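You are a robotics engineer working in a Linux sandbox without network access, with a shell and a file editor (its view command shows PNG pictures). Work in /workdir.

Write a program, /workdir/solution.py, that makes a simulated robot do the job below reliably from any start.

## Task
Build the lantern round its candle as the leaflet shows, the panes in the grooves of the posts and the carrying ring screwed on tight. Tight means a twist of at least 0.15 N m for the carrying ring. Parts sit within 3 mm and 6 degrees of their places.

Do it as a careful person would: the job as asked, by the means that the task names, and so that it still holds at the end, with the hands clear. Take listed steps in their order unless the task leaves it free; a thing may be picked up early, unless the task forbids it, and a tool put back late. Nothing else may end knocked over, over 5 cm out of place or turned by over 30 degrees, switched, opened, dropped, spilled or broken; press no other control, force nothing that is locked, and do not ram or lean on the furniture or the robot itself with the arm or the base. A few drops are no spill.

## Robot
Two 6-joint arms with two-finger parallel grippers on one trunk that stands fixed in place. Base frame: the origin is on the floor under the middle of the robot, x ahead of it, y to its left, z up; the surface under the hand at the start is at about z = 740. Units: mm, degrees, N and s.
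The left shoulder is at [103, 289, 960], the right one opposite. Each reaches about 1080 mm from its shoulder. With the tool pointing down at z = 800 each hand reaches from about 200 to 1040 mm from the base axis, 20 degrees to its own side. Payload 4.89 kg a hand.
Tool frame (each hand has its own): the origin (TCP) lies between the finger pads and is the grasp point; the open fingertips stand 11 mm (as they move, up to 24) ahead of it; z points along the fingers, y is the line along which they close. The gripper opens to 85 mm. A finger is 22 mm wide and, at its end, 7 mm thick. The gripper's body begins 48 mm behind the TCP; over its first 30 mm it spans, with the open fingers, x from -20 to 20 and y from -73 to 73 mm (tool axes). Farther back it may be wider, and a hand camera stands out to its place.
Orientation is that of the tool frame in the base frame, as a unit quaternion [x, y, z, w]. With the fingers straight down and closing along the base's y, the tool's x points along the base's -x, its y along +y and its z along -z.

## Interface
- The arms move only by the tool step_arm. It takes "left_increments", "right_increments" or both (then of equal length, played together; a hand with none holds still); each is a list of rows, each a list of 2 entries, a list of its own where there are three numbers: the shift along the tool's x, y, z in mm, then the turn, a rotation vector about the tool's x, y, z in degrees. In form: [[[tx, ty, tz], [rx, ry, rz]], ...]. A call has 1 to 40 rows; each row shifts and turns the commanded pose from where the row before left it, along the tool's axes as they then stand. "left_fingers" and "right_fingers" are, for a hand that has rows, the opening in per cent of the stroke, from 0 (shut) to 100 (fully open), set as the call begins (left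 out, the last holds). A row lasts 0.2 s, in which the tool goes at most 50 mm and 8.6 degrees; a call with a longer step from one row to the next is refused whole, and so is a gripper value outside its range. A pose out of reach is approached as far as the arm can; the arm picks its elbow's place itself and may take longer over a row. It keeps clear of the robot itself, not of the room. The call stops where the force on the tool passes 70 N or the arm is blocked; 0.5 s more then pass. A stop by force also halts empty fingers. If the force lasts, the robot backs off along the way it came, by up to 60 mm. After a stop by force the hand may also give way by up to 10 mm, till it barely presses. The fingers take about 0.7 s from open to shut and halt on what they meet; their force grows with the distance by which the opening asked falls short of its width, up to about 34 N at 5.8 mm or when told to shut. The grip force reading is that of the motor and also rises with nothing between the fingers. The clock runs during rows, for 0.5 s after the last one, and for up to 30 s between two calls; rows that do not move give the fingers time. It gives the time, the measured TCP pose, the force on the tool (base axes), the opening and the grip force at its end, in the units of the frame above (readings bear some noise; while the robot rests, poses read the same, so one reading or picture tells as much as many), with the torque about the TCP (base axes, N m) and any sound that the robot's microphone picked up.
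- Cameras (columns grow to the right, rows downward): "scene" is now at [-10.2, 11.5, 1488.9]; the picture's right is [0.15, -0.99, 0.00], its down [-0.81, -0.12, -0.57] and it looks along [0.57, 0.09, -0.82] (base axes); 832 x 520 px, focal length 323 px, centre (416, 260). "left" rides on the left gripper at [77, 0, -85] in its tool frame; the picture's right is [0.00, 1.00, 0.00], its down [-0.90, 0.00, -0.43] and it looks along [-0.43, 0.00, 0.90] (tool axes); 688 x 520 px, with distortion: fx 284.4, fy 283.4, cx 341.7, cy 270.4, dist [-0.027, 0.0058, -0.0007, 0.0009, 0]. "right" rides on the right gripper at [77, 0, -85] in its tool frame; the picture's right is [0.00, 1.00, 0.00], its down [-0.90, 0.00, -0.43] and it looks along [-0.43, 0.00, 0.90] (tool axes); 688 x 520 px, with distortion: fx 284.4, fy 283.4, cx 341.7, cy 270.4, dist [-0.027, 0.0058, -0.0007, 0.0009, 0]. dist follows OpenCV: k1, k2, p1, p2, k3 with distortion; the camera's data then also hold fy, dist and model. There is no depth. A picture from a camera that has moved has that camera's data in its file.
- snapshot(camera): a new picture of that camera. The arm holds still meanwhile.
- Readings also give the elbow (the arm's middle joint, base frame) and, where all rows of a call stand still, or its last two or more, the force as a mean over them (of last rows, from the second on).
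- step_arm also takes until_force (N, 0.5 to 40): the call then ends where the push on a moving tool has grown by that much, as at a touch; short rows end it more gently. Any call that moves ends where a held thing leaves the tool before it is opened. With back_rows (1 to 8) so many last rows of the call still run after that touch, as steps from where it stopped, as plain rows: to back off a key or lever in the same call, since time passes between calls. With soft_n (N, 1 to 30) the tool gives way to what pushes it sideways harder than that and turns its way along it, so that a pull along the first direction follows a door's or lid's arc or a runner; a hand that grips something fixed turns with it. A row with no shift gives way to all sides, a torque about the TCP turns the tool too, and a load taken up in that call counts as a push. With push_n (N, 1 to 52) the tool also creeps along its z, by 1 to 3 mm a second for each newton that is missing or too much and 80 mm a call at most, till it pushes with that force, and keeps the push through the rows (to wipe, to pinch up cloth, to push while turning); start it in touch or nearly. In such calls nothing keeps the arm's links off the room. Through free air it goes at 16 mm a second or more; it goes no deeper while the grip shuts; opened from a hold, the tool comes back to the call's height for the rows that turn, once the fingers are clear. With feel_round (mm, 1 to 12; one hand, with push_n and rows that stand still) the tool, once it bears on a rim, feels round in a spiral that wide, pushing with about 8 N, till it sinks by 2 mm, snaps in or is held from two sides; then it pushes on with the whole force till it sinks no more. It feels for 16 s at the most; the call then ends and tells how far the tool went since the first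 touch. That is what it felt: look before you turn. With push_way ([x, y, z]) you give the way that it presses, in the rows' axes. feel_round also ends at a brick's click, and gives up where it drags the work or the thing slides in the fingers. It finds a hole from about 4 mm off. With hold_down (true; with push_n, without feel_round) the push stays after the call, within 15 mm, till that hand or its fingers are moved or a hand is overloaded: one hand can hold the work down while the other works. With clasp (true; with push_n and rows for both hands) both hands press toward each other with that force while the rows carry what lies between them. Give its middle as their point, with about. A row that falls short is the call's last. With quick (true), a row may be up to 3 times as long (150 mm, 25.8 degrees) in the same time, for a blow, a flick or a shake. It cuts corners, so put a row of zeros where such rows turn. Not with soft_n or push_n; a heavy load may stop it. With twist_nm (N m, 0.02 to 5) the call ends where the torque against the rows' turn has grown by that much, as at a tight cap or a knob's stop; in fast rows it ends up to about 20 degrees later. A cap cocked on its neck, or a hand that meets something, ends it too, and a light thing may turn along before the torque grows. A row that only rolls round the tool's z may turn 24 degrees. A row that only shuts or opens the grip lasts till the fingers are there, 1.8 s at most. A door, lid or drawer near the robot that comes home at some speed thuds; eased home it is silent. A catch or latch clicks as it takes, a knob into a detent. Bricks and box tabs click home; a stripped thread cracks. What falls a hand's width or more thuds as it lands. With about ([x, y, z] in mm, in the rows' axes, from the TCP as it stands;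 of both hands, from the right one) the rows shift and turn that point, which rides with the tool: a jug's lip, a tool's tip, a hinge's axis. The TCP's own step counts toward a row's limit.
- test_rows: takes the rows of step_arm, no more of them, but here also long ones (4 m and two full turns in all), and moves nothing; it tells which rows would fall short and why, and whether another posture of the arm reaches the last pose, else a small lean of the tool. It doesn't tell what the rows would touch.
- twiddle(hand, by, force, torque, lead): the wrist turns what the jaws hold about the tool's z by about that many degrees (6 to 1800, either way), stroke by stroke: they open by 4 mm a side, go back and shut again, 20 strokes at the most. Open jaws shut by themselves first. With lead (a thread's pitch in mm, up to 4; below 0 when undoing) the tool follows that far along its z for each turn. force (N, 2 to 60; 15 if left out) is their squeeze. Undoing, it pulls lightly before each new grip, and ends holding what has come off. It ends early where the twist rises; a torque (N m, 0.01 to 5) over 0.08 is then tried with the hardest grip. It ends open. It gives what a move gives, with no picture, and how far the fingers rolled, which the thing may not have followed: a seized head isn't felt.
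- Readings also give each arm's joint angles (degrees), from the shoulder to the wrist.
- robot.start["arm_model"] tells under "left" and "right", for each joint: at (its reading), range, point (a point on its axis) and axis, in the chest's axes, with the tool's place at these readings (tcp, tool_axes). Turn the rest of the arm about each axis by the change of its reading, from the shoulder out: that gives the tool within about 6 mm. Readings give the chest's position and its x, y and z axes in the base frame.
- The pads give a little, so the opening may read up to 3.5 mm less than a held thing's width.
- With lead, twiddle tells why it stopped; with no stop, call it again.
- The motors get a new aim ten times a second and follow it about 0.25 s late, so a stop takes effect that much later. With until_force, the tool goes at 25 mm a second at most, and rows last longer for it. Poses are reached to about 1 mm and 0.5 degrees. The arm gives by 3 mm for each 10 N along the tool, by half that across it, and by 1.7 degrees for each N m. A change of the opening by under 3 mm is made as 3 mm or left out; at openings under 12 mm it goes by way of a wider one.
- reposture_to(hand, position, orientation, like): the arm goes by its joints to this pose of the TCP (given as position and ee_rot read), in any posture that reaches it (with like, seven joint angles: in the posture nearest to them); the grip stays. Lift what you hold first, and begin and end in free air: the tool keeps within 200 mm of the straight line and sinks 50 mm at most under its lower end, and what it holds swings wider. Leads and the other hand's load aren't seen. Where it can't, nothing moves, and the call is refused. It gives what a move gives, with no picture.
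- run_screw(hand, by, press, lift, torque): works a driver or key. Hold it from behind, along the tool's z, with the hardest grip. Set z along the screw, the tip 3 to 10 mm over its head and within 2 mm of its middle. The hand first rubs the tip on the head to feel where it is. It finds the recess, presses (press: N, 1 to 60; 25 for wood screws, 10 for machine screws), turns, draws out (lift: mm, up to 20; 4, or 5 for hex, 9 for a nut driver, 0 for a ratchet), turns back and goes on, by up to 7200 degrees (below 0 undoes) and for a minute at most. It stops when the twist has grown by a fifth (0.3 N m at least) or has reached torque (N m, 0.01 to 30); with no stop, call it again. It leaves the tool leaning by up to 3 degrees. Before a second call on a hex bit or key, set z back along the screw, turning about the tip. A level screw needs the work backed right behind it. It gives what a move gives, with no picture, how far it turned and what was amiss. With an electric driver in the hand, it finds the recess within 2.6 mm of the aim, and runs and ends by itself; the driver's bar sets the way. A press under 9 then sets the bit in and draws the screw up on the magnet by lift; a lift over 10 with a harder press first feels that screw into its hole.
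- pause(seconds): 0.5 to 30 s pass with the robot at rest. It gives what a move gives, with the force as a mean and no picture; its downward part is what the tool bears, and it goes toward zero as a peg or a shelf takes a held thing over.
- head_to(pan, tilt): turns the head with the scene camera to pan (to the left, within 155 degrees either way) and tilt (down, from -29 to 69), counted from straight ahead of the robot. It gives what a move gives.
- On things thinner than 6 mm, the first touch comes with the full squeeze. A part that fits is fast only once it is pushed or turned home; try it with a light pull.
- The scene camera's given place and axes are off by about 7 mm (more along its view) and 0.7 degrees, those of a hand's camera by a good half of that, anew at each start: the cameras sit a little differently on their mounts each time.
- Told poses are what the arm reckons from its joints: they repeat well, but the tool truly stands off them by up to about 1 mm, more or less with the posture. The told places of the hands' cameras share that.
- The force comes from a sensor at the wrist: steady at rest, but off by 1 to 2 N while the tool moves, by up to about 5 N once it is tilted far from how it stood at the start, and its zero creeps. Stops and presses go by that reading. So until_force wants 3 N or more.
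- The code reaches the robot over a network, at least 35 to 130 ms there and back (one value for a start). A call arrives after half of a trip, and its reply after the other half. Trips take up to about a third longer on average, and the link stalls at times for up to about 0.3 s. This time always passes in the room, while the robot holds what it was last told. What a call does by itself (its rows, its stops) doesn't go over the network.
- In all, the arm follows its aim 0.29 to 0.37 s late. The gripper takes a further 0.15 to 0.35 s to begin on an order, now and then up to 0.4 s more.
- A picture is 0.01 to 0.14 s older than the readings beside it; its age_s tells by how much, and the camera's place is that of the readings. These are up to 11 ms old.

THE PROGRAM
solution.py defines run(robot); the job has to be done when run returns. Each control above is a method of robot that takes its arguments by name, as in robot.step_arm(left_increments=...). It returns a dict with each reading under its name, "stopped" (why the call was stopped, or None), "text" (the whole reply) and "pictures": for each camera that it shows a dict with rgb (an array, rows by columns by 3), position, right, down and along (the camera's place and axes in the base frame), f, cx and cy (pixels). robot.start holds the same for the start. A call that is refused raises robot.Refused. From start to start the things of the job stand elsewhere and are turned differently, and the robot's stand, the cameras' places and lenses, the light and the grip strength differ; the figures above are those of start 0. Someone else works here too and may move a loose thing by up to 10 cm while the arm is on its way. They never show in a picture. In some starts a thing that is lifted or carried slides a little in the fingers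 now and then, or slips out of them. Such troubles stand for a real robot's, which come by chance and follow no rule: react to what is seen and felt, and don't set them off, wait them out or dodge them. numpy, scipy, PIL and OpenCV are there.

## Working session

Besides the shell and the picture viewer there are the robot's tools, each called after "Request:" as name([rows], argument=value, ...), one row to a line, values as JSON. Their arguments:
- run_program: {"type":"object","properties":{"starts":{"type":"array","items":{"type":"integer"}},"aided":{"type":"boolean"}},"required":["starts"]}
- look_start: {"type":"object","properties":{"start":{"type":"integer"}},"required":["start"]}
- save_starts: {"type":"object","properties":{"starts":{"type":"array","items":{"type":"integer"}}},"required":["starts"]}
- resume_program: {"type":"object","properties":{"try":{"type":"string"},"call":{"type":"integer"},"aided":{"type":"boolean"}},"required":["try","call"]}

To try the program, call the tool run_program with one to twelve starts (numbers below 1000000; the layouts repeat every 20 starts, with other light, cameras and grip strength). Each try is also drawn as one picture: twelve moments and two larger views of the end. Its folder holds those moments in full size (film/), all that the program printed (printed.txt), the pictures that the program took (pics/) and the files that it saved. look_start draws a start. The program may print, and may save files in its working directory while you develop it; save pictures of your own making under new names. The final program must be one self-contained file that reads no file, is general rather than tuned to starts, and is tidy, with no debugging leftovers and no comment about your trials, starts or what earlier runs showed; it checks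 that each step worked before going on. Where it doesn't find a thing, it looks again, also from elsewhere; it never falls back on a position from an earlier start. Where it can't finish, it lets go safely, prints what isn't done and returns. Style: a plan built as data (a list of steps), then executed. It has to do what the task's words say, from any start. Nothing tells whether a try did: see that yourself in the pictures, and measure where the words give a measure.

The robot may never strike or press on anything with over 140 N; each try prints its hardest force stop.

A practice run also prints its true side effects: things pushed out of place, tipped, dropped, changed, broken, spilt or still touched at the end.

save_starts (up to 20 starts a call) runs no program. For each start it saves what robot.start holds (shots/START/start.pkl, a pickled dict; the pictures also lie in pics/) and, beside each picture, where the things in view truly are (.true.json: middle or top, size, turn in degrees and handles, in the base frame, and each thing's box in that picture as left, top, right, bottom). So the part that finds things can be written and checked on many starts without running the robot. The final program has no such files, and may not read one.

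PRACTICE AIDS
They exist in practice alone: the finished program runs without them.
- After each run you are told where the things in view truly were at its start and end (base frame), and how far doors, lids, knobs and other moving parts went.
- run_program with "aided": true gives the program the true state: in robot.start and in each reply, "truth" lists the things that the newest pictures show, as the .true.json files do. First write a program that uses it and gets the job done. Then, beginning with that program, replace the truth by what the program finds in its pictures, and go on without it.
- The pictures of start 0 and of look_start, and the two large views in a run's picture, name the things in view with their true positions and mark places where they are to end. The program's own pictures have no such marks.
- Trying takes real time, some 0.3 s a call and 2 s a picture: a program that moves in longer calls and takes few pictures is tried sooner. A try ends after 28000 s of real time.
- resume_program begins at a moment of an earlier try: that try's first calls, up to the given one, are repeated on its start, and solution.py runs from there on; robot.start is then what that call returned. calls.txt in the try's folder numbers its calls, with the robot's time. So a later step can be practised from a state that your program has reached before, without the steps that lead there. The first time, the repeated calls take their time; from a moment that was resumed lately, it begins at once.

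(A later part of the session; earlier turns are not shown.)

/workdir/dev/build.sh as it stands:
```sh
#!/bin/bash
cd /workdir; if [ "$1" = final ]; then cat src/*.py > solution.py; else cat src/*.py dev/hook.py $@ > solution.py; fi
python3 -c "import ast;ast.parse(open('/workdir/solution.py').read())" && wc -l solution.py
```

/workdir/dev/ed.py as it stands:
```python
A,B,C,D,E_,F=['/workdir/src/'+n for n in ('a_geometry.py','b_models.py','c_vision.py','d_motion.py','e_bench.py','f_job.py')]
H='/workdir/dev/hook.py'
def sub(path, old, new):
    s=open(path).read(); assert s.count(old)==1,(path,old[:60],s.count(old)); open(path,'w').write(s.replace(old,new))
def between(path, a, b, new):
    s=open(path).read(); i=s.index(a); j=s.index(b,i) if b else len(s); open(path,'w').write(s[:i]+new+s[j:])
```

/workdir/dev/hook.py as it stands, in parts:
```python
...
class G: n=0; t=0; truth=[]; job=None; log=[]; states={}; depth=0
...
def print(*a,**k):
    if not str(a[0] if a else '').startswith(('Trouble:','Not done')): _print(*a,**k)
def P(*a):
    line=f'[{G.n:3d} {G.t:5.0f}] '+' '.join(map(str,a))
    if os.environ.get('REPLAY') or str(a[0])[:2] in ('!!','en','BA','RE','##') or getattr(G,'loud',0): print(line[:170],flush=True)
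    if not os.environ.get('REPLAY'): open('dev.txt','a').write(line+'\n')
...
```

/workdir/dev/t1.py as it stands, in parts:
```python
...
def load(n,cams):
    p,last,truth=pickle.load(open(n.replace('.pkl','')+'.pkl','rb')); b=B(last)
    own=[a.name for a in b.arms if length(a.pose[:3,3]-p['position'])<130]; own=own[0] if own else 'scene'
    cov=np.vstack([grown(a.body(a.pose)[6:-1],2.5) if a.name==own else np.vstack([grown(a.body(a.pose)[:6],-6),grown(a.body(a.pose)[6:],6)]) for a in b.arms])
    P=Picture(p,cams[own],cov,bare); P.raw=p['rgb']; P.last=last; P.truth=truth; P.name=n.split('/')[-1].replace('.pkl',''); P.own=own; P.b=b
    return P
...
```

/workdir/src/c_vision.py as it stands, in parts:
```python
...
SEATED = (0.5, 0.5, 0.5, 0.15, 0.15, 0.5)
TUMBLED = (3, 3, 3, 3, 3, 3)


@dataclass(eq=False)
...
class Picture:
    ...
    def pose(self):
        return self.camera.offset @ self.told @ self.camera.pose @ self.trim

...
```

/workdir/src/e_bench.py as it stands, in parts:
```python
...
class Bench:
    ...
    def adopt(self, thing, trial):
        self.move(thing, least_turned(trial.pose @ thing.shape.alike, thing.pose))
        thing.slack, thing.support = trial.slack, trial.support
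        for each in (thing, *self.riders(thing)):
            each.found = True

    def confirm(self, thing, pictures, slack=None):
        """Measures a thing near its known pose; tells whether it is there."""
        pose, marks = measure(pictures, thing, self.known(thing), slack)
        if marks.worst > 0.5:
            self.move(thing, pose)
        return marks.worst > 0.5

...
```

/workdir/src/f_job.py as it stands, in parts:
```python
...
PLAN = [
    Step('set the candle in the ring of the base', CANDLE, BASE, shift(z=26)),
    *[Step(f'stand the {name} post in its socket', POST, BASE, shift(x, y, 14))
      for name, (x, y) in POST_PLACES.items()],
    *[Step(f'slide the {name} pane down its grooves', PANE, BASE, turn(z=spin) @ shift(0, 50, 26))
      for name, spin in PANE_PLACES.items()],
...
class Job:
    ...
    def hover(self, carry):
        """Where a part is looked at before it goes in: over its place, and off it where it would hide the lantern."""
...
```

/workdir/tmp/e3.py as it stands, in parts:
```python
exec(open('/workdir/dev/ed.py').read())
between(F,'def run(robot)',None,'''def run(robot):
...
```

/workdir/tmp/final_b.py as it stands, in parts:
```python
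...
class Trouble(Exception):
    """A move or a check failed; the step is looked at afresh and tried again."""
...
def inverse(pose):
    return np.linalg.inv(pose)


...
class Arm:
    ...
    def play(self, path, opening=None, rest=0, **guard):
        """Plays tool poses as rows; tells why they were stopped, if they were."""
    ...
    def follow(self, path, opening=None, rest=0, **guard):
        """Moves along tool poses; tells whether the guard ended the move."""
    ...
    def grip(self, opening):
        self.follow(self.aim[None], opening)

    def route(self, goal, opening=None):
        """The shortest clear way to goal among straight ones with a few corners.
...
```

```bash
cd /workdir; cat > tmp/q.py <<'E'
import pickle,numpy as np
log,_=pickle.load(open('runs/044_start72/log.pkl','rb'))
for n in range(252,276):
    e=log[n]
    if e[0]=='step_arm':
        s='left' if 'left_increments' in e[3] else 'right'
        print(n,s,{k:v for k,v in e[3].items() if 'incr' not in k},len(e[3][s+'_increments']),np.round(e[2][s+'_position']),e[2][s+'_wrist_force'],e[2][s+'_moment'])
log,_=pickle.load(open('runs/050_start134/log.pkl','rb'))
for n in range(147,160):
    e=log[n]
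    if e[0]=='step_arm':
        s='left' if 'left_increments' in e[3] else 'right'
        print(n,s,e[2][s+'_opening'],np.round(e[2][s+'_position']),e[2][s+'_wrist_force'])
E
python3 tmp/q.py; ls runs | sed -n '/^04[4-7]/p'; for r in runs/04[5-7]*; do echo $r; cut -c1-150 $r/printed.txt | tail -12; done
```

```text
252 left {'left_fingers': 42.35294117647059} 16 [370.  76. 834.] [0.9, 0.8, 1.0] [-0.09, 0.07, 0.06]
253 left {'until_force': 3} 24 [370.  76. 769.] [1.0, 0.3, 1.6] [-0.03, 0.03, 0.02]
254 left {'push_n': 9, 'push_way': [np.float64(-0.42261826174069933), np.float64(-0.0), np.float64(0.9063077870366499)]} 40 [449. 364. 769.] [1.2, -5.4, 9.1] [-0.25, 0.24, 0.08]
255 left {'push_n': 9, 'push_way': [np.float64(-0.42261826174069933), np.float64(-0.0), np.float64(0.9063077870366499)]} 19 [293. 496. 765.] [4.3, -2.0, 7.6] [-0.13, -0.01, 0.06]
256 left {} 4 [293. 496. 765.] [4.8, -2.2, 7.5] [-0.11, 0.01, 0.02]
257 left {} 6 [292. 496. 813.] [0.5, 0.2, -0.4] [0.0, 0.09, -0.04]
258 left {'left_fingers': 100.0} 7 [303. 494. 929.] [1.0, 0.2, -0.2] [-0.03, 0.17, 0.0]
260 left {'until_force': 12} 6 [302. 494. 955.] [0.6, -0.1, -0.5] [0.01, 0.11, -0.02]
261 left {'left_fingers': 42.35294117647059} 11 [440. 359. 835.] [0.6, 0.5, 2.1] [-0.11, -0.01, 0.06]
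262 left {'until_force': 3} 24 [439. 360. 769.] [1.4, -0.1, 2.7] [-0.07, 0.05, 0.05]
263 left {'push_n': 9, 'push_way': [np.float64(-0.42261826174069933), np.float64(-0.0), np.float64(0.9063077870366499)]} 22 [296. 480. 769.] [5.8, -0.1, 8.6] [-0.16, -0.08, 0.02]
264 left {} 6 [294. 480. 817.] [0.5, 0.4, -1.5] [-0.1, 0.1, -0.05]
265 left {'left_fingers': 100.0} 7 [302. 491. 928.] [0.9, 0.2, 0.2] [-0.02, 0.13, 0.0]
267 left {'until_force': 12} 6 [302. 491. 956.] [0.8, 0.2, -0.3] [-0.02, 0.12, 0.0]
268 left {'left_fingers': 42.35294117647059} 7 [317. 467. 833.] [0.7, 0.8, -1.4] [-0.13, 0.12, -0.03]
269 left {'until_force': 3} 24 [316. 466. 770.] [1.3, 0.8, -0.3] [-0.07, 0.13, -0.04]
270 left {'push_n': 9, 'push_way': [np.float64(-0.42261826174069933), np.float64(-0.0), np.float64(0.9063077870366499)]} 5 [294. 505. 769.] [1.6, -4.3, 10.3] [-0.19, 0.13, -0.09]
271 left {} 6 [293. 506. 816.] [1.1, 0.8, -2.1] [-0.17, 0.19, -0.06]
272 left {} 4 [293. 506. 816.] [1.1, 0.6, -1.6] [-0.14, 0.18, -0.06]
273 left {'left_fingers': 100.0} 7 [304. 519. 930.] [1.2, 0.2, -0.4] [-0.03, 0.16, -0.02]
275 left {'left_fingers': 100.0} 10 [ 399.  519. 1120.] [0.7, 0.5, -0.6] [-0.08, 0.1, -0.01]
147 right 85.2 [ 484.  -97. 1043.] [-1.1, 2.0, 0.6]
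148 left 17.2 [569. 279. 972.] [-0.8, 0.8, 0.3]
150 left 17.2 [569. 261. 928.] [0.7, 1.2, -0.1]
152 left 17.2 [569. 261. 928.] [0.5, 1.2, 0.5]
153 left 17.2 [569. 260. 878.] [-0.2, 0.4, 0.7]
154 left 4.0 [569. 260. 878.] [0.0, 0.5, 0.7]
155 left 4.0 [568. 263. 953.] [-0.4, 0.6, -1.3]
156 left 4.0 [ 538.  -30. 1089.] [-0.6, 1.6, -0.4]
159 left 4.0 [ 5.380e+02 -1.000e+00  1.091e+03] [0.8, 0.5, -0.7]
044_start72
045_start73
046_start72
047_start72
runs/045_start73
[  0     0] ## resume 043_start73 363
[363     0] ## slide carrying ring [524.3 191.9 749.3]
[371   964] ## slid to [532.7 247.2 749.3]
[484  1270] end; placed 12 real 518 cpu 94
runs/046_start72
    if not self.tip_up(part):
           ~~~~~~~~~~~^^^^^^
  File "solution.py", line 2169, in g
    try: r=f(*a,**k)
           ~^^^^^^^^
  File "solution.py", line 1831, in tip_up
    ways = list(self.tippings(part))
  File "solution.py", line 1825, in tippings
    missed = self.missed(arm, lifts[:1])[0] if self.misses else 0
             ~~~~~~~~~~~~~~~~~~~~~~~~~~~^^^
TypeError: 'int' object is not subscriptable
[238   627] end; placed 7 real 31 cpu 6
runs/047_start72
[241   633] ## hand over pane
[241   633] lay pane
[241   633] ## tip up False
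[241   633] ## slide pane [331.6  15.  742.8]
[241   633] !! slide: Stuck the pane cannot be reached where it lies
[241   633] == slide the near pane down its grooves
[241   633] ## hand over pane
[241   633] lay pane
[241   633] ## tip up False
[241   633] ## slide pane [331.6  15.  742.8]
[241   633] !! slide: Stuck the pane cannot be reached where it lies
[242   645] end; placed 7 real 55 cpu 22
```

```bash
cd /workdir; cat > tmp/e.py <<'E'
exec(open('/workdir/dev/ed.py').read())
sub(C,"TUMBLED = (3, 3, 3, 3, 3, 3)\n","TUMBLED = (3, 3, 3, 3, 3, 3)\nLODGED = (1.5, 1.5, 1, 2, 2, 2)\n")
sub(E_,'''        if marks.worst > 0.5:
            self.adopt(thing, trial)
            for other''','''        if marks.worst > 0.5:
            self.adopt(thing, replace(trial, slack=LODGED) if trial.slack == TUMBLED else trial)
            for other''')
E
python3 tmp/e.py; cp -r src tmp/src_v10
cat > dev/inject.py <<'E'
# forced drops for practising the recovery
_set_in=Job.set_in
def _inj(job,step,carry):
    rng=G.__dict__.get('rng') or np.random.default_rng(int(abs(job.bench.base.pose[:2,3].sum())*1000)); G.rng=rng
    done=G.__dict__.get('injected') or {}; G.injected=done
    if done.get(step,0)<1 and rng.random()<CHANCE.get(carry.part.name,0):
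        done[step]=1; arm=carry.arm
        path=arm.route(job.hover(carry)@inverse(arm.hold)); f=max(0,rng.uniform(-0.3,FAR.get(carry.part.name,1)))
        if f: arm.follow(path[:max(1,int(f*len(path)))])
        P(f'## DROP {carry.part.name} at {f:.2f} {carry.part.middle}')
        arm.play(np.array([arm.aim]*6),carry.grip.width+14)
        lost,arm.load=arm.load,None; lost.found=False
        raise Trouble('dropped')
    done[step]=1
    return _set_in(job,step,carry)
Job.set_in=_inj
E
cat > tmp/ch.py <<'E'
CHANCE={'post':.6,'pane':.8}; FAR={'pane':.15}
del PLAN[8:]
E
dev/build.sh dev/inject.py tmp/ch.py
```

```text
2245 solution.py
```

Request:
run_program(starts=[136,137,138,139,140,141,142,143,144,145], aided=true)

```text
start 136: the program ran to its end; ended at 914 s after 354 calls; force stops 0; side effects: none; picture: runs/054_start136/film.png
truly, at the start (base frame, mm): battery candle middle [462.0, -63.0, 784.0], turned -8.0 degrees; corner post middle [501.0, 395.0, 838.0], turned -102.0 degrees; corner post middle [490.0, 348.0, 838.0], turned -102.0 degrees; corner post middle [480.0, 301.0, 838.0], turned -102.0 degrees; corner post middle [470.0, 254.0, 838.0], turned -102.0 degrees; framed pane middle [737.0, 399.0, 818.0], turned -27.0 degrees; framed pane middle [720.0, 366.0, 818.0], turned -27.0 degrees; framed pane middle [697.0, 321.0, 818.0], turned -27.0 degrees; framed pane middle [680.0, 287.0, 818.0], turned -27.0 degrees; lantern roof middle [604.0, -219.0, 778.0], turned 7.0 degrees; vent hood middle [575.0, -88.0, 745.0], turned -100.0 degrees; carrying ring middle [674.0, -75.0, 748.0], turned -54.0 degrees; pane holder middle [709.0, 343.0, 752.0], turned -117.0 degrees; post holder middle [485.0, 325.0, 754.0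], turned -102.0 degrees; lantern base middle [640.0, 50.0, 757.0], turned -90.0 degrees
truly, at the end (base frame, mm): battery candle middle [641.0, 51.0, 811.0], turned 11.0 degrees; corner post middle [590.0, 100.0, 836.0], turned -90.0 degrees; corner post middle [690.0, 100.0, 836.0], turned -180.0 degrees; corner post middle [590.0, 0.0, 836.0], turned 180.0 degrees; corner post middle [690.0, 0.0, 836.0], turned 180.0 degrees; framed pane middle [737.0, 399.0, 818.0], turned -27.0 degrees; framed pane middle [591.0, 51.0, 836.0], turned -90.0 degrees; framed pane middle [691.0, 51.0, 836.0], turned -90.0 degrees; framed pane middle [640.0, 1.0, 836.0], turned 0.0 degrees; lantern roof middle [604.0, -219.0, 778.0], turned 7.0 degrees; vent hood middle [575.0, -88.0, 745.0], turned -100.0 degrees; carrying ring middle [674.0, -75.0, 748.0], turned -54.0 degrees; post holder middle [485.0, 325.0, 754.0], turned -102.0 degrees
[ 39   121] !! sight: Trouble the candle is not where it was seen
[ 51   153] ## hunted candle 0.86/0.85/0.71 [ 453.7 -133.6  785.6] z.z=1.00 in None true [453.0, -134.0, 784.0] tilt 0 d=[0.7 0.4 1.6]
[ 83   249] ## DROP post at 0.67 [704.6   0.8 913.2]
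[ 84   251] !! do: Trouble dropped
[ 96   280] ## hunted post 0.88/0.98/0.83 [800.7   1.7 749.1] z.z=-0.00 in None true [800.0, 1.0, 748.0] tilt 90 d=[0.7 0.7 1.1]
[177   453] ## DROP post at 0.00 [490.8 349.  914. ]
[178   456] !! do: Trouble dropped
[190   490] ## hunted post 0.92/0.94/0.82 [489.8 348.8 839.2] z.z=1.00 in post holder true [490.0, 348.0, 838.0] tilt 0 d=[-0.2  0.8  1.2]
[245   610] ## DROP pane at 0.00 [679.9 284.  893.3]
[246   614] !! do: Trouble dropped
[258   656] ## hunted pane 0.92/0.95/0.85 [677.8 282.1 818.5] z.z=1.00 in pane holder true [677.0, 281.0, 818.0] tilt 4 d=[0.8 1.1 0.5]
[315   794] ## DROP pane at 0.00 [721.  363.  894.2]
[316   797] !! do: Trouble dropped
[328   846] ## hunted pane 0.88/0.90/0.70 [720.4 366.4 818.6] z.z=1.00 in pane holder true [720.0, 366.0, 818.0] tilt 3 d=[0.4 0.4 0.6]
The lantern is built.
[354   914] end; placed 8 real 1372 cpu 219

start 137: the program ran to its end; ended at 926 s after 336 calls; force stops 0; side effects: none; picture: runs/054_start137/film.png
truly, at the start (base frame, mm): battery candle middle [433.0, -114.0, 784.0], turned 2.0 degrees; corner post middle [458.0, 120.0, 838.0], turned -96.0 degrees; corner post middle [453.0, 72.0, 838.0], turned -96.0 degrees; corner post middle [448.0, 25.0, 838.0], turned -96.0 degrees; corner post middle [444.0, -23.0, 838.0], turned -96.0 degrees; framed pane middle [768.0, 153.0, 818.0], turned -22.0 degrees; framed pane middle [753.0, 117.0, 818.0], turned -22.0 degrees; framed pane middle [734.0, 71.0, 818.0], turned -22.0 degrees; framed pane middle [720.0, 36.0, 818.0], turned -22.0 degrees; lantern roof middle [496.0, -406.0, 778.0], turned -8.0 degrees; vent hood middle [626.0, -276.0, 745.0], turned -139.0 degrees; carrying ring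 middle [404.0, -213.0, 748.0], turned -58.0 degrees; post holder middle [451.0, 49.0, 754.0], turned -96.0 degrees; leaflet middle [864.0, -420.0, 873.0], turned -98.0 degrees; lantern base middle [590.0, -100.0, 757.0], turned -90.0 degrees; pane holder middle [744.0, 94.0, 752.0], turned -112.0 degrees
truly, at the end (base frame, mm): battery candle middle [590.0, -100.0, 811.0], turned -10.0 degrees; corner post middle [540.0, -50.0, 836.0], turned -90.0 degrees; corner post middle [640.0, -50.0, 836.0], turned -89.0 degrees; corner post middle [540.0, -150.0, 836.0], turned -180.0 degrees; corner post middle [640.0, -150.0, 836.0], turned -179.0 degrees; framed pane middle [767.0, 152.0, 818.0], turned -22.0 degrees; framed pane middle [539.0, -100.0, 836.0], turned -90.0 degrees; framed pane middle [640.0, -100.0, 836.0], turned -90.0 degrees; framed pane middle [589.0, -151.0, 836.0], turned 0.0 degrees; lantern roof middle [496.0, -406.0, 778.0], turned -8.0 degrees; vent hood middle [626.0, -276.0, 745.0], turned -139.0 degrees; carrying ring middle [404.0, -213.0, 748.0], turned -58.0 degrees
[112   264] ## DROP post at 0.21 [480.8  57.1 909.8]
[113   266] !! do: Trouble dropped
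[125   296] ## hunted post 0.83/0.94/0.80 [574.7  51.2 748.6] z.z=0.00 in None true [575.0, 51.0, 748.0] tilt 90 d=[-0.3  0.2  0.6]
[125   296] ## hand over post
[173   433] ## DROP post at 0.60 [504.3  39.5 898.4]
[174   435] !! do: Trouble dropped
[186   488] ## hunted post 0.79/0.96/0.82 [503.8  39.1 821.8] z.z=1.00 in None true [504.0, 39.0, 822.0] tilt 0 d=[-0.2  0.1 -0.2]
[247   639] ## DROP pane at 0.00 [734.8  74.  893.3]
[248   641] !! do: Trouble dropped
[260   690] ## hunted pane 0.83/0.88/0.65 [733.8  72.4 818.1] z.z=1.00 in pane holder true [735.0, 72.0, 818.0] tilt 2 d=[-1.2  0.4  0.1]
[298   794] ## DROP pane at 0.00 [751.3 114.  893. ]
[299   797] !! do: Trouble dropped
[311   847] ## hunted pane 0.92/0.91/0.75 [752.8 120.  817.8] z.z=1.00 in pane holder true [753.0, 120.0, 818.0] tilt 5 d=[-0.2 -0.  -0.2]
The lantern is built.
[336   926] end; placed 8 real 1437 cpu 256

start 138: the program ran to its end; ended at 968 s after 366 calls; force stops 0; side effects: none; picture: runs/054_start138/film.png
truly, at the start (base frame, mm): battery candle middle [464.0, 22.0, 784.0], turned 127.0 degrees; corner post middle [487.0, 304.0, 838.0], turned -93.0 degrees; corner post middle [484.0, 256.0, 838.0], turned -93.0 degrees; corner post middle [482.0, 208.0, 838.0], turned -93.0 degrees; corner post middle [479.0, 160.0, 838.0], turned -93.0 degrees; framed pane middle [709.0, 259.0, 818.0], turned 1.0 degrees; framed pane middle [710.0, 221.0, 818.0], turned 1.0 degrees; framed pane middle [711.0, 171.0, 818.0], turned 1.0 degrees; framed pane middle [712.0, 133.0, 818.0], turned 1.0 degrees; lantern roof middle [547.0, -222.0, 778.0], turned -89.0 degrees; vent hood middle [388.0, -294.0, 745.0], turned -138.0 degrees; carrying ring middle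 [502.0, -413.0, 748.0], turned -94.0 degrees; pane holder middle [710.0, 196.0, 752.0], turned -89.0 degrees; post holder middle [483.0, 232.0, 754.0], turned -93.0 degrees; leaflet middle [912.0, -295.0, 873.0], turned -103.0 degrees; lantern base middle [590.0, -50.0, 757.0], turned -90.0 degrees
truly, at the end (base frame, mm): battery candle middle [590.0, -50.0, 811.0], turned 124.0 degrees; corner post middle [540.0, 0.0, 836.0], turned 90.0 degrees; corner post middle [640.0, 0.0, 836.0], turned 179.0 degrees; corner post middle [540.0, -100.0, 836.0], turned 0.0 degrees; corner post middle [640.0, -100.0, 836.0], turned -90.0 degrees; framed pane middle [709.0, 259.0, 818.0], turned 1.0 degrees; framed pane middle [540.0, -51.0, 836.0], turned -90.0 degrees; framed pane middle [640.0, -50.0, 836.0], turned -90.0 degrees; framed pane middle [591.0, -100.0, 836.0], turned 0.0 degrees; lantern roof middle [547.0, -222.0, 778.0], turned -89.0 degrees; vent hood middle [388.0, -294.0, 745.0], turned -138.0 degrees; carrying ring middle [502.0, -413.0, 748.0], turned -94.0 degrees
[ 63   170] ## DROP post at 0.33 [395.2  27.7 913.5]
[ 64   173] !! do: Trouble dropped
[ 77   224] ## hunted post 0.86/0.96/0.81 [395.   27.7 821.7] z.z=1.00 in None true [395.0, 27.0, 822.0] tilt 0 d=[ 0.   0.7 -0.3]
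[153   407] ## DROP post at 1.00 [541.7  32.8 892.6]
[154   410] !! do: Trouble dropped
[167   448] ## hunted post 0.88/0.95/0.81 [462.3  -9.4 748.6] z.z=-0.00 in None true [463.0, -10.0, 748.0] tilt 90 d=[-0.7  0.6  0.6]
[238   597] ## DROP pane at 0.00 [712.1 129.5 893.4]
[239   600] !! do: Trouble dropped
[251   641] ## hunted pane 0.89/0.93/0.77 [711.2 131.  818.1] z.z=1.00 in pane holder true [712.0, 130.0, 818.0] tilt 0 d=[-0.8  1.   0.1]
[282   720] ## DROP pane at 0.00 [709.6 174.6 893.3]
[283   722] !! do: Trouble dropped
[295   769] ## hunted pane 0.89/0.87/0.64 [710.2 180.2 817.9] z.z=1.00 in pane holder true [711.0, 179.0, 818.0] tilt 5 d=[-0.8  1.2 -0.1]
[329   852] ## DROP pane at 0.00 [709.5 218.  893.4]
[330   855] !! do: Trouble dropped
[342   903] ## hunted pane 0.86/0.88/0.65 [708.6 218.5 818.2] z.z=1.00 in pane holder true [709.0, 218.0, 818.0] tilt 0 d=[-0.4  0.5  0.2]
The lantern is built.
[366   968] end; placed 8 real 1519 cpu 268

start 139: the program ran to its end; ended at 964 s after 355 calls; force stops 0; side effects: none; picture: runs/054_start139/film.png
truly, at the start (base frame, mm): battery candle middle [343.0, -199.0, 784.0], turned -83.0 degrees; corner post middle [365.0, 376.0, 838.0], turned -97.0 degrees; corner post middle [359.0, 329.0, 838.0], turned -97.0 degrees; corner post middle [353.0, 281.0, 838.0], turned -97.0 degrees; corner post middle [347.0, 234.0, 838.0], turned -97.0 degrees; framed pane middle [569.0, 362.0, 818.0], turned -36.0 degrees; framed pane middle [547.0, 331.0, 818.0], turned -36.0 degrees; framed pane middle [518.0, 291.0, 818.0], turned -36.0 degrees; framed pane middle [495.0, 260.0, 818.0], turned -36.0 degrees; lantern roof middle [547.0, -161.0, 778.0], turned -52.0 degrees; vent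 hood middle [320.0, 39.0, 745.0], turned -93.0 degrees; carrying ring middle [372.0, -113.0, 748.0], turned -67.0 degrees; leaflet middle [801.0, -206.0, 873.0], turned -99.0 degrees; pane holder middle [532.0, 311.0, 752.0], turned -126.0 degrees; lantern base middle [490.0, 50.0, 757.0], turned -90.0 degrees; post holder middle [356.0, 305.0, 754.0], turned -97.0 degrees
truly, at the end (base frame, mm): battery candle middle [490.0, 49.0, 811.0], turned -86.0 degrees; corner post middle [440.0, 100.0, 836.0], turned 180.0 degrees; corner post middle [540.0, 100.0, 836.0], turned 180.0 degrees; corner post middle [440.0, 0.0, 836.0], turned -180.0 degrees; corner post middle [540.0, 0.0, 836.0], turned 0.0 degrees; framed pane middle [569.0, 361.0, 818.0], turned -36.0 degrees; framed pane middle [439.0, 49.0, 836.0], turned -90.0 degrees; framed pane middle [539.0, 49.0, 836.0], turned -90.0 degrees; framed pane middle [490.0, 0.0, 836.0], turned 0.0 degrees; lantern roof middle [547.0, -161.0, 778.0], turned -52.0 degrees; vent hood middle [320.0, 39.0, 745.0], turned -93.0 degrees; carrying ring middle [372.0, -113.0, 748.0], turned -67.0 degrees; post holder middle [356.0, 305.0, 754.0], turned -97.0 degrees; pane holder middle [532.0, 311.0, 752.0], turned -126.0 degrees
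[ 68   188] !! follow: Trouble the post slipped out of the fingers
[ 80   240] ## hunted post 0.87/0.98/0.90 [344.7 225.6 852.9] z.z=1.00 in None true [348.0, 227.0, 850.0] tilt 0 d=[-3.3 -1.4  2.9]
[156   421] ## DROP post at 0.23 [369.8 353.5 911.4]
[157   423] !! do: Trouble dropped
[169   478] ## hunted post 0.88/0.89/0.72 [458.5 340.7 775.9] z.z=0.03 in None true [459.0, 341.0, 775.0] tilt 92 d=[-0.5 -0.3  0.9]
[169   478] ## hand over post
[189   533] !! grasp: Trouble the fingers do not shut on the post
[189   533] ## hand over post
[226   626] ## DROP pane at 0.00 [491.4 257.5 893.8]
[227   629] !! do: Trouble dropped
[239   686] ## hunted pane 0.86/0.93/0.79 [491.2 255.5 818.6] z.z=1.00 in pane holder true [492.0, 255.0, 818.0] tilt 2 d=[-0.8  0.5  0.6]
[271   766] ## DROP pane at 0.00 [517.3 294.7 894. ]
[272   769] !! do: Trouble dropped
[284   794] ## hunted pane 0.92/0.88/0.71 [518.  293.3 818.6] z.z=1.00 in pane holder true [519.0, 293.0, 818.0] tilt 0 d=[-1.   0.3  0.6]
The lantern is built.
[355   964] end; placed 8 real 1440 cpu 243

start 140: the program ran to its end; ended at 491 s after 193 calls; force stops 0; side effects: none; picture: runs/054_start140/film.png
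truly, at the start (base frame, mm): battery candle middle [310.0, 84.0, 784.0], turned -82.0 degrees; corner post middle [399.0, 474.0, 838.0], turned -68.0 degrees; corner post middle [417.0, 430.0, 838.0], turned -68.0 degrees; corner post middle [435.0, 385.0, 838.0], turned -68.0 degrees; corner post middle [453.0, 341.0, 838.0], turned -68.0 degrees; framed pane middle [604.0, 425.0, 818.0], turned 16.0 degrees; framed pane middle [614.0, 388.0, 818.0], turned 16.0 degrees; framed pane middle [628.0, 340.0, 818.0], turned 16.0 degrees; framed pane middle [638.0, 304.0, 818.0], turned 16.0 degrees; lantern roof middle [396.0, -238.0, 778.0], turned 132.0 degrees; vent hood middle [541.0, -181.0, 745.0], turned -30.0 degrees; carrying ring middle [522.0, -19.0, 748.0], turned 136.0 degrees; lantern base middle [490.0, 100.0, 757.0], turned -90.0 degrees; post holder middle [426.0, 408.0, 754.0], turned -68.0 degrees; leaflet middle [760.0, -153.0, 873.0], turned -96.0 degrees; pane holder middle [621.0, 364.0, 752.0], turned -74.0 degrees
truly, at the end (base frame, mm): battery candle middle [491.0, 101.0, 811.0], turned -74.0 degrees; corner post middle [440.0, 150.0, 836.0], turned -90.0 degrees; corner post middle [540.0, 150.0, 836.0], turned 0.0 degrees; corner post middle [440.0, 50.0, 836.0], turned 0.0 degrees; corner post middle [540.0, 49.0, 836.0], turned -90.0 degrees; framed pane middle [604.0, 425.0, 818.0], turned 16.0 degrees; framed pane middle [614.0, 388.0, 818.0], turned 16.0 degrees; framed pane middle [628.0, 340.0, 818.0], turned 16.0 degrees; framed pane middle [640.0, 296.0, 818.0], turned 16.0 degrees; lantern roof middle [396.0, -238.0, 778.0], turned 132.0 degrees; vent hood middle [541.0, -181.0, 745.0], turned -30.0 degrees; carrying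 ring middle [522.0, -19.0, 748.0], turned 136.0 degrees; post holder middle [426.0, 408.0, 754.0], turned -68.0 degrees
[ 64   161] ## DROP post at 0.00 [451.6 341.  914. ]
[ 65   163] !! do: Trouble dropped
[ 78   196] ## hunted post 0.92/0.89/0.72 [456.2 331.8 838.1] z.z=0.99 in post holder true [457.0, 332.0, 839.0] tilt 8 d=[-0.8 -0.2 -0.9]
[179   423] ## DROP pane at 0.00 [638.  301.3 893.2]
[180   426] !! do: Trouble dropped
[192   480] ## hunted pane 0.92/0.95/0.81 [626.5 340.2 818.1] z.z=1.00 in pane holder true [628.0, 340.0, 818.0] tilt 3 d=[-1.5  0.2  0.1]
[192   480] ## hand over pane
[192   480] ## slide pane [626.5 340.2 818.1]
[192   480] !! slide: Stuck the pane cannot be taken as it lies
[192   480] ## hand over pane
[192   480] ## slide pane [626.5 340.2 818.1]
[192   480] !! slide: Stuck the pane cannot be taken as it lies
[192   480] ## hand over pane
[192   480] ## slide pane [626.5 340.2 818.1]
[192   480] !! slide: Stuck the pane cannot be taken as it lies
[193   491] end; placed 5 real 901 cpu 169

start 141: the program ran to its end; ended at 2116 s after 655 calls; force stops 0; side effects: none; picture: runs/054_start141/film.png
truly, at the start (base frame, mm): battery candle middle [424.0, 113.0, 784.0], turned 165.0 degrees; corner post middle [417.0, 347.0, 838.0], turned -110.0 degrees; corner post middle [401.0, 302.0, 838.0], turned -110.0 degrees; corner post middle [384.0, 257.0, 838.0], turned -110.0 degrees; corner post middle [368.0, 211.0, 838.0], turned -110.0 degrees; framed pane middle [559.0, 340.0, 818.0], turned -8.0 degrees; framed pane middle [553.0, 302.0, 818.0], turned -8.0 degrees; framed pane middle [546.0, 253.0, 818.0], turned -8.0 degrees; framed pane middle [541.0, 215.0, 818.0], turned -8.0 degrees; lantern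 roof middle [523.0, -196.0, 778.0], turned 163.0 degrees; vent hood middle [374.0, -108.0, 745.0], turned -171.0 degrees; carrying ring middle [378.0, -261.0, 748.0], turned 125.0 degrees; pane holder middle [550.0, 278.0, 752.0], turned -98.0 degrees; post holder middle [393.0, 279.0, 754.0], turned -110.0 degrees; lantern base middle [540.0, 50.0, 757.0], turned -90.0 degrees; leaflet middle [810.0, -168.0, 873.0], turned -98.0 degrees
truly, at the end (base frame, mm): battery candle middle [539.0, 50.0, 811.0], turned 178.0 degrees; corner post middle [490.0, 100.0, 836.0], turned -90.0 degrees; corner post middle [590.0, 106.0, 837.0], turned -180.0 degrees; corner post middle [490.0, -6.0, 837.0], turned -90.0 degrees; corner post middle [590.0, -6.0, 837.0], turned -90.0 degrees; framed pane middle [558.0, 339.0, 818.0], turned -8.0 degrees; framed pane middle [490.0, 50.0, 836.0], turned -90.0 degrees; framed pane middle [591.0, 47.0, 841.0], turned 89.0 degrees; framed pane middle [539.0, -6.0, 836.0], turned 0.0 degrees; lantern roof middle [523.0, -196.0, 778.0], turned 163.0 degrees; vent hood middle [374.0, -108.0, 745.0], turned -171.0 degrees; carrying ring middle [378.0, -261.0, 748.0], turned 125.0 degrees; post holder middle [393.0, 279.0, 754.0], turned -110.0 degrees
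[ 63   180] ## DROP post at 0.85 [590.3 -26.9 914. ]
[ 64   182] !! do: Trouble dropped
[ 79   248] ## hunted post 0.84/1.00/0.87 [590.8  15.1 776.2] z.z=-0.01 in None true [590.0, 16.0, 774.0] tilt 90 d=[ 0.8 -0.9  2.2]
[124   386] ## DROP post at 0.31 [420.4 170.8 913.1]
[125   388] !! do: Trouble dropped
[137   422] ## hunted post 0.88/0.97/0.81 [356.1 110.9 749.5] z.z=-0.00 in None true [356.0, 112.0, 748.0] tilt 90 d=[ 0.1 -1.1  1.5]
[172   525] ## DROP post at 0.00 [403.  302.8 914.5]
[173   527] !! do: Trouble dropped
[185   560] ## hunted post 0.88/0.92/0.74 [401.2 301.1 839.5] z.z=1.00 in post holder true [401.0, 302.0, 838.0] tilt 0 d=[ 0.2 -0.9  1.5]
[220   642] ## DROP post at 0.88 [482.9 149.9 891.9]
[221   645] !! do: Trouble dropped
[233   693] ## hunted post 0.90/0.96/0.85 [482.  149.7 823.1] z.z=1.00 in None true [482.0, 150.0, 822.0] tilt 0 d=[ 0.  -0.3  1.1]
[275   800] ## DROP pane at 0.00 [542.3 211.8 894.1]
[276   804] !! do: Trouble dropped
[288   851] ## hunted pane 0.89/0.93/0.76 [548.5 211.  819. ] z.z=1.00 in pane holder true [549.0, 211.0, 825.0] tilt 11 d=[-0.5  0.  -6. ]
[324   947] ## DROP pane at 0.00 [550.9 252.1 894. ]
[325   949] !! do: Trouble dropped
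[337   998] ## hunted pane 0.83/0.86/0.62 [554.  278.8 829.8] z.z=0.91 in None true [554.0, 280.0, 828.0] tilt 25 d=[-0.  -1.2  1.8]
[337   998] ## hand over pane
[350  1054] !! sight: Trouble the pane has moved
[350  1054] ## hand over pane
[354  1065] !! sight: Trouble the pane has moved
[354  1065] ## hand over pane
[367  1107] !! grasp: Trouble the fingers do not shut on the pane
[367  1107] ## hand over pane
[411  1236] ## straighten
[519  1495] !! do: Trouble the pane is not seen in its place
[595  1891] !! hunt: Stuck the pane is not found
[605  1951] ## hunted pane 0.84/0.97/0.83 [592.2  49.  838.6] z.z=1.00 in base true [591.0, 47.0, 841.0] tilt 5 d=[ 1.2  2.  -2.4]
[616  1991] ## DROP pane at 0.00 [555.6 296.8 894.8]
[617  1994] !! do: Trouble dropped
[629  2042] ## hunted pane 0.83/0.82/0.64 [551.8 293.6 818.8] z.z=1.00 in pane holder true [552.0, 294.0, 818.0] tilt 5 d=[-0.2 -0.4  0.8]
The lantern is built.
[655  2116] end; placed 8 real 2803 cpu 726

start 142: the program ran to its end; ended at 1002 s after 361 calls; force stops 0; side effects: none; picture: runs/054_start142/film.png
truly, at the start (base frame, mm): battery candle middle [363.0, 15.0, 784.0], turned -121.0 degrees; corner post middle [339.0, 296.0, 838.0], turned -65.0 degrees; corner post middle [360.0, 252.0, 838.0], turned -65.0 degrees; corner post middle [380.0, 209.0, 838.0], turned -65.0 degrees; corner post middle [400.0, 165.0, 838.0], turned -65.0 degrees; framed pane middle [581.0, 297.0, 818.0], turned -17.0 degrees; framed pane middle [570.0, 261.0, 818.0], turned -17.0 degrees; framed pane middle [556.0, 213.0, 818.0], turned -17.0 degrees; framed pane middle [544.0, 177.0, 818.0], turned -17.0 degrees; lantern roof middle [417.0, -413.0, 778.0], turned 92.0 degrees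; vent hood middle [515.0, -228.0, 745.0], turned 6.0 degrees; carrying ring middle [390.0, -132.0, 748.0], turned -81.0 degrees; leaflet middle [754.0, -221.0, 873.0], turned -109.0 degrees; pane holder middle [563.0, 237.0, 752.0], turned -107.0 degrees; post holder middle [370.0, 230.0, 754.0], turned -65.0 degrees; lantern base middle [490.0, 0.0, 757.0], turned -90.0 degrees
truly, at the end (base frame, mm): battery candle middle [490.0, -1.0, 811.0], turned -105.0 degrees; corner post middle [440.0, 50.0, 836.0], turned -90.0 degrees; corner post middle [540.0, 50.0, 836.0], turned 0.0 degrees; corner post middle [440.0, -50.0, 836.0], turned 180.0 degrees; corner post middle [540.0, -50.0, 836.0], turned -89.0 degrees; framed pane middle [581.0, 296.0, 818.0], turned -17.0 degrees; framed pane middle [440.0, 0.0, 836.0], turned -90.0 degrees; framed pane middle [539.0, 0.0, 836.0], turned -90.0 degrees; framed pane middle [490.0, -51.0, 836.0], turned 0.0 degrees; lantern roof middle [417.0, -413.0, 778.0], turned 92.0 degrees; vent hood middle [515.0, -228.0, 745.0], turned 6.0 degrees; carrying ring middle [390.0, -132.0, 748.0], turned -81.0 degrees
[ 64   174] ## DROP post at 0.00 [399.4 164.2 913.9]
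[ 65   177] !! do: Trouble dropped
[ 77   224] ## hunted post 0.90/0.92/0.73 [422.9 161.9 840.7] z.z=0.95 in None true [424.0, 162.0, 840.0] tilt 18 d=[-1.1 -0.1  0.7]
[111   312] ## DROP post at 0.46 [416.   60.  904.9]
[112   314] !! do: Trouble dropped
[124   342] ## hunted post 0.89/0.92/0.81 [316.5 111.9 749.1] z.z=0.00 in None true [317.0, 112.0, 748.0] tilt 90 d=[-0.5 -0.1  1.1]
[124   342] ## hand over post
[195   507] ## DROP post at 0.56 [391.2 184.5 901.6]
[196   509] !! do: Trouble dropped
[208   563] ## hunted post 0.91/0.93/0.80 [452.1 197.1 776.3] z.z=0.04 in None true [453.0, 198.0, 775.0] tilt 92 d=[-0.9 -0.9  1.3]
[208   563] ## hand over post
[276   743] ## DROP pane at 0.00 [555.6 214.6 893.3]
[277   746] !! do: Trouble dropped
[289   794] ## hunted pane 0.85/0.84/0.66 [556.3 219.3 818.6] z.z=1.00 in pane holder true [557.0, 220.0, 818.0] tilt 3 d=[-0.7 -0.7  0.6]
[324   883] ## DROP pane at 0.00 [568.3 256.9 892.8]
[325   886] !! do: Trouble dropped
[337   934] ## hunted pane 0.88/0.89/0.68 [568.6 257.9 818.7] z.z=1.00 in pane holder true [569.0, 258.0, 818.0] tilt 0 d=[-0.4 -0.1  0.7]
The lantern is built.
[361  1002] end; placed 8 real 1505 cpu 269

start 143: the program ran to its end; ended at 944 s after 321 calls; force stops 0; side effects: none; picture: runs/054_start143/film.png
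truly, at the start (base frame, mm): battery candle middle [703.0, -157.0, 784.0], turned -94.0 degrees; corner post middle [457.0, 228.0, 838.0], turned -77.0 degrees; corner post middle [468.0, 182.0, 838.0], turned -77.0 degrees; corner post middle [479.0, 135.0, 838.0], turned -77.0 degrees; corner post middle [490.0, 88.0, 838.0], turned -77.0 degrees; framed pane middle [628.0, 234.0, 818.0], turned -8.0 degrees; framed pane middle [623.0, 196.0, 818.0], turned -8.0 degrees; framed pane middle [616.0, 147.0, 818.0], turned -8.0 degrees; framed pane middle [611.0, 109.0, 818.0], turned -8.0 degrees; lantern roof middle [564.0, -493.0, 778.0], turned 30.0 degrees; vent hood middle [421.0, -127.0, 745.0], turned 133.0 degrees; carrying ring middle [456.0, -302.0, 748.0], turned 54.0 degrees; post holder middle [473.0, 158.0, 754.0], turned -77.0 degrees; pane holder middle [620.0, 172.0, 752.0], turned -98.0 degrees; lantern base middle [590.0, -100.0, 757.0], turned -90.0 degrees; leaflet middle [897.0, -408.0, 873.0], turned -99.0 degrees
truly, at the end (base frame, mm): battery candle middle [590.0, -101.0, 811.0], turned -90.0 degrees; corner post middle [540.0, -50.0, 836.0], turned -89.0 degrees; corner post middle [640.0, -50.0, 836.0], turned 0.0 degrees; corner post middle [540.0, -150.0, 836.0], turned 0.0 degrees; corner post middle [640.0, -151.0, 836.0], turned 0.0 degrees; framed pane middle [628.0, 233.0, 818.0], turned -8.0 degrees; framed pane middle [540.0, -101.0, 836.0], turned -90.0 degrees; framed pane middle [639.0, -101.0, 836.0], turned 90.0 degrees; framed pane middle [589.0, -150.0, 836.0], turned 0.0 degrees; lantern roof middle [564.0, -493.0, 778.0], turned 30.0 degrees; vent hood middle [421.0, -127.0, 745.0], turned 133.0 degrees; carrying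 ring middle [456.0, -302.0, 748.0], turned 54.0 degrees
[159   364] ## DROP pane at 0.11 [610.1 104.9 916.7]
[160   367] !! do: Trouble dropped
[181   478] ## hunted pane 0.86/0.96/0.83 [612.1 111.  818.2] z.z=1.00 in pane holder true [612.0, 111.0, 818.0] tilt 5 d=[0.1 0.  0.2]
[216   561] ## DROP pane at 0.11 [618.6 148.4 897.1]
[217   564] !! do: Trouble dropped
[243   720] ## hunted pane 0.89/0.95/0.81 [553.8 143.2 816. ] z.z=0.22 in None true [557.0, 145.0, 810.0] tilt 84 d=[-3.2 -1.8  6. ]
[283   827] ## DROP pane at 0.00 [622.9 192.8 893.3]
[284   830] !! do: Trouble dropped
[296   876] ## hunted pane 0.90/0.91/0.71 [622.8 191.4 818.5] z.z=1.00 in pane holder true [623.0, 192.0, 818.0] tilt 2 d=[-0.2 -0.6  0.5]
The lantern is built.
[321   944] end; placed 8 real 1651 cpu 376

start 144: the program ran to its end; ended at 950 s after 326 calls; force stops 0; side effects: none; picture: runs/054_start144/film.png
truly, at the start (base frame, mm): battery candle middle [432.0, -359.0, 784.0], turned -48.0 degrees; corner post middle [403.0, 303.0, 838.0], turned -76.0 degrees; corner post middle [415.0, 256.0, 838.0], turned -76.0 degrees; corner post middle [427.0, 210.0, 838.0], turned -76.0 degrees; corner post middle [439.0, 163.0, 838.0], turned -76.0 degrees; framed pane middle [605.0, 395.0, 818.0], turned -14.0 degrees; framed pane middle [595.0, 358.0, 818.0], turned -14.0 degrees; framed pane middle [583.0, 309.0, 818.0], turned -14.0 degrees; framed pane middle [574.0, 272.0, 818.0], turned -14.0 degrees; lantern roof middle [609.0, -184.0, 778.0], turned 170.0 degrees; vent hood middle [443.0, -232.0, 745.0], turned 56.0 degrees; carrying ring middle [368.0, -39.0, 748.0], turned 39.0 degrees; leaflet middle [833.0, -190.0, 873.0], turned -94.0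 degrees; post holder middle [421.0, 233.0, 754.0], turned -76.0 degrees; pane holder middle [589.0, 333.0, 752.0], turned -104.0 degrees; lantern base middle [540.0, 50.0, 757.0], turned -90.0 degrees
truly, at the end (base frame, mm): battery candle middle [540.0, 51.0, 811.0], turned -43.0 degrees; corner post middle [490.0, 100.0, 836.0], turned -90.0 degrees; corner post middle [590.0, 100.0, 836.0], turned 0.0 degrees; corner post middle [490.0, 0.0, 836.0], turned -180.0 degrees; corner post middle [590.0, 0.0, 836.0], turned -90.0 degrees; framed pane middle [605.0, 394.0, 818.0], turned -14.0 degrees; framed pane middle [595.0, 359.0, 818.0], turned -14.0 degrees; framed pane middle [553.0, 225.0, 760.0], turned -15.0 degrees; framed pane middle [541.0, 0.0, 836.0], turned 0.0 degrees; lantern roof middle [609.0, -184.0, 778.0], turned 170.0 degrees; vent hood middle [443.0, -232.0, 745.0], turned 56.0 degrees; carrying ring middle [368.0, -39.0, 748.0], turned 39.0 degrees
[ 67   182] ## DROP post at 0.23 [463.4  75.4 913.7]
[ 68   184] !! do: Trouble dropped
[ 86   251] ## hunted post 0.91/1.00/0.89 [463.5  74.7 822.8] z.z=1.00 in None true [463.0, 74.0, 822.0] tilt 0 d=[0.5 0.7 0.8]
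[ 90   277] !! sight: Trouble the post has moved
[ 92   283] !! sight: Trouble the post has moved
[103   330] ## hunted post 0.89/1.00/0.90 [463.2  74.5 822.9] z.z=1.00 in None true [463.0, 74.0, 822.0] tilt 0 d=[0.2 0.5 0.9]
[137   428] ## DROP post at 0.53 [465.4  66.2 913.1]
[138   430] !! do: Trouble dropped
[150   464] ## hunted post 0.78/0.84/0.74 [379.9 138.2 749.1] z.z=-0.00 in None true [379.0, 137.0, 748.0] tilt 90 d=[0.9 1.2 1.1]
[150   464] ## hand over post
[196   586] ## DROP post at 0.74 [538.7 168.8 896.3]
[197   588] !! do: Trouble dropped
[209   632] ## hunted post 0.91/0.79/0.69 [540.  169.9 821.8] z.z=1.00 in None true [540.0, 169.0, 822.0] tilt 0 d=[-0.   0.9 -0.2]
[263   760] ## DROP pane at 0.11 [571.9 271.  916.2]
[264   762] !! do: Trouble dropped
[275   807] ## hunted pane 0.87/0.93/0.78 [574.4 275.9 818.4] z.z=1.00 in pane holder true [574.0, 275.0, 818.0] tilt 5 d=[0.4 0.9 0.4]
[312   894] ## DROP pane at 0.06 [583.9 306.8 897.7]
[313   896] !! do: Trouble dropped
[325   944] ## hunted pane 0.93/0.82/0.68 [553.  226.4 759.5] z.z=0.27 in None true [553.0, 225.0, 760.0] tilt 105 d=[-0.   1.4 -0.5]
[325   944] ## hand over pane
[325   944] ## slide pane [553.  226.4 759.5]
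[325   944] !! slide: Stuck the pane cannot be taken as it lies
[325   944] ## hand over pane
[325   944] ## slide pane [553.  226.4 759.5]
[325   944] !! slide: Stuck the pane cannot be taken as it lies
[325   944] ## hand over pane
[325   944] ## slide pane [553.  226.4 759.5]
[325   944] !! slide: Stuck the pane cannot be taken as it lies
[326   950] end; placed 6 real 1531 cpu 328

start 145: the program ran to its end; ended at 763 s after 279 calls; force stops 0; side effects: none; picture: runs/054_start145/film.png
truly, at the start (base frame, mm): battery candle middle [418.0, -136.0, 784.0], turned -18.0 degrees; corner post middle [310.0, 227.0, 838.0], turned -92.0 degrees; corner post middle [309.0, 179.0, 838.0], turned -92.0 degrees; corner post middle [308.0, 131.0, 838.0], turned -92.0 degrees; corner post middle [306.0, 83.0, 838.0], turned -92.0 degrees; framed pane middle [603.0, 290.0, 818.0], turned 14.0 degrees; framed pane middle [612.0, 253.0, 818.0], turned 14.0 degrees; framed pane middle [624.0, 205.0, 818.0], turned 14.0 degrees; framed pane middle [633.0, 168.0, 818.0], turned 14.0 degrees; lantern roof middle [474.0, -289.0, 778.0], turned -80.0 degrees; vent hood middle [409.0, -438.0, 745.0], turned 110.0 degrees; carrying ring middle [326.0, -330.0, 748.0], turned 69.0 degrees; leaflet middle [735.0, -230.0, 873.0], turned -109.0 degrees; pane holder middle [618.0, 229.0, 752.0], turned -76.0 degrees; lantern base middle [490.0, 0.0, 757.0], turned -90.0 degrees; post holder middle [308.0, 155.0, 754.0], turned -92.0 degrees
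truly, at the end (base frame, mm): battery candle middle [490.0, -1.0, 811.0], turned -12.0 degrees; corner post middle [440.0, 50.0, 836.0], turned -90.0 degrees; corner post middle [540.0, 50.0, 836.0], turned 0.0 degrees; corner post middle [440.0, -50.0, 836.0], turned 0.0 degrees; corner post middle [540.0, -50.0, 836.0], turned -90.0 degrees; framed pane middle [603.0, 290.0, 818.0], turned 14.0 degrees; framed pane middle [612.0, 253.0, 818.0], turned 14.0 degrees; framed pane middle [491.0, -50.0, 836.0], turned 0.0 degrees; framed pane middle [633.0, 168.0, 818.0], turned 14.0 degrees; lantern roof middle [474.0, -290.0, 778.0], turned -80.0 degrees; vent hood middle [409.0, -438.0, 745.0], turned 110.0 degrees; carrying ring middle [326.0, -330.0, 748.0], turned 69.0 degrees
[ 67   174] ## DROP post at 0.79 [ 521.  -117.   914.3]
[ 68   176] !! do: Trouble dropped
[ 80   202] ## hunted post 0.79/1.00/0.82 [ 579.5 -193.1  749.1] z.z=-0.00 in None true [580.0, -192.0, 748.0] tilt 90 d=[-0.5 -1.1  1.1]
[117   298] ## DROP post at 0.00 [306.1 131.1 913.9]
[118   300] !! do: Trouble dropped
[130   334] ## hunted post 0.72/0.82/0.67 [306.1 130.3 839.2] z.z=1.00 in post holder true [307.0, 131.0, 838.0] tilt 0 d=[-0.9 -0.7  1.2]
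[183   463] ## DROP post at 0.87 [422.6  97.6 891.7]
[184   466] !! do: Trouble dropped
[196   521] ## hunted post 0.84/0.92/0.72 [357.2  83.4 770.4] z.z=0.31 in None true [358.0, 84.0, 770.0] tilt 72 d=[-0.8 -0.6  0.4]
[196   521] ## hand over post
[238   635] !! sight: Trouble the pane is not where it was seen
[249   684] ## hunted pane 0.88/0.91/0.73 [610.8 253.1 818.6] z.z=1.00 in pane holder true [612.0, 253.0, 818.0] tilt 3 d=[-1.2  0.1  0.6]
[276   751] ## hand over pane
[276   751] ## slide pane [609.3 253.1 818.6]
[276   751] !! slide: Stuck the pane cannot be taken as it lies
[277   754] ## hand over pane
[277   754] ## slide pane [609.3 253.1 818.6]
[277   754] !! slide: Stuck the pane cannot be taken as it lies
[277   754] ## hand over pane
[277   754] ## slide pane [609.3 253.1 818.6]
[277   754] !! slide: Stuck the pane cannot be taken as it lies
[279   763] end; placed 6 real 1561 cpu 345
```

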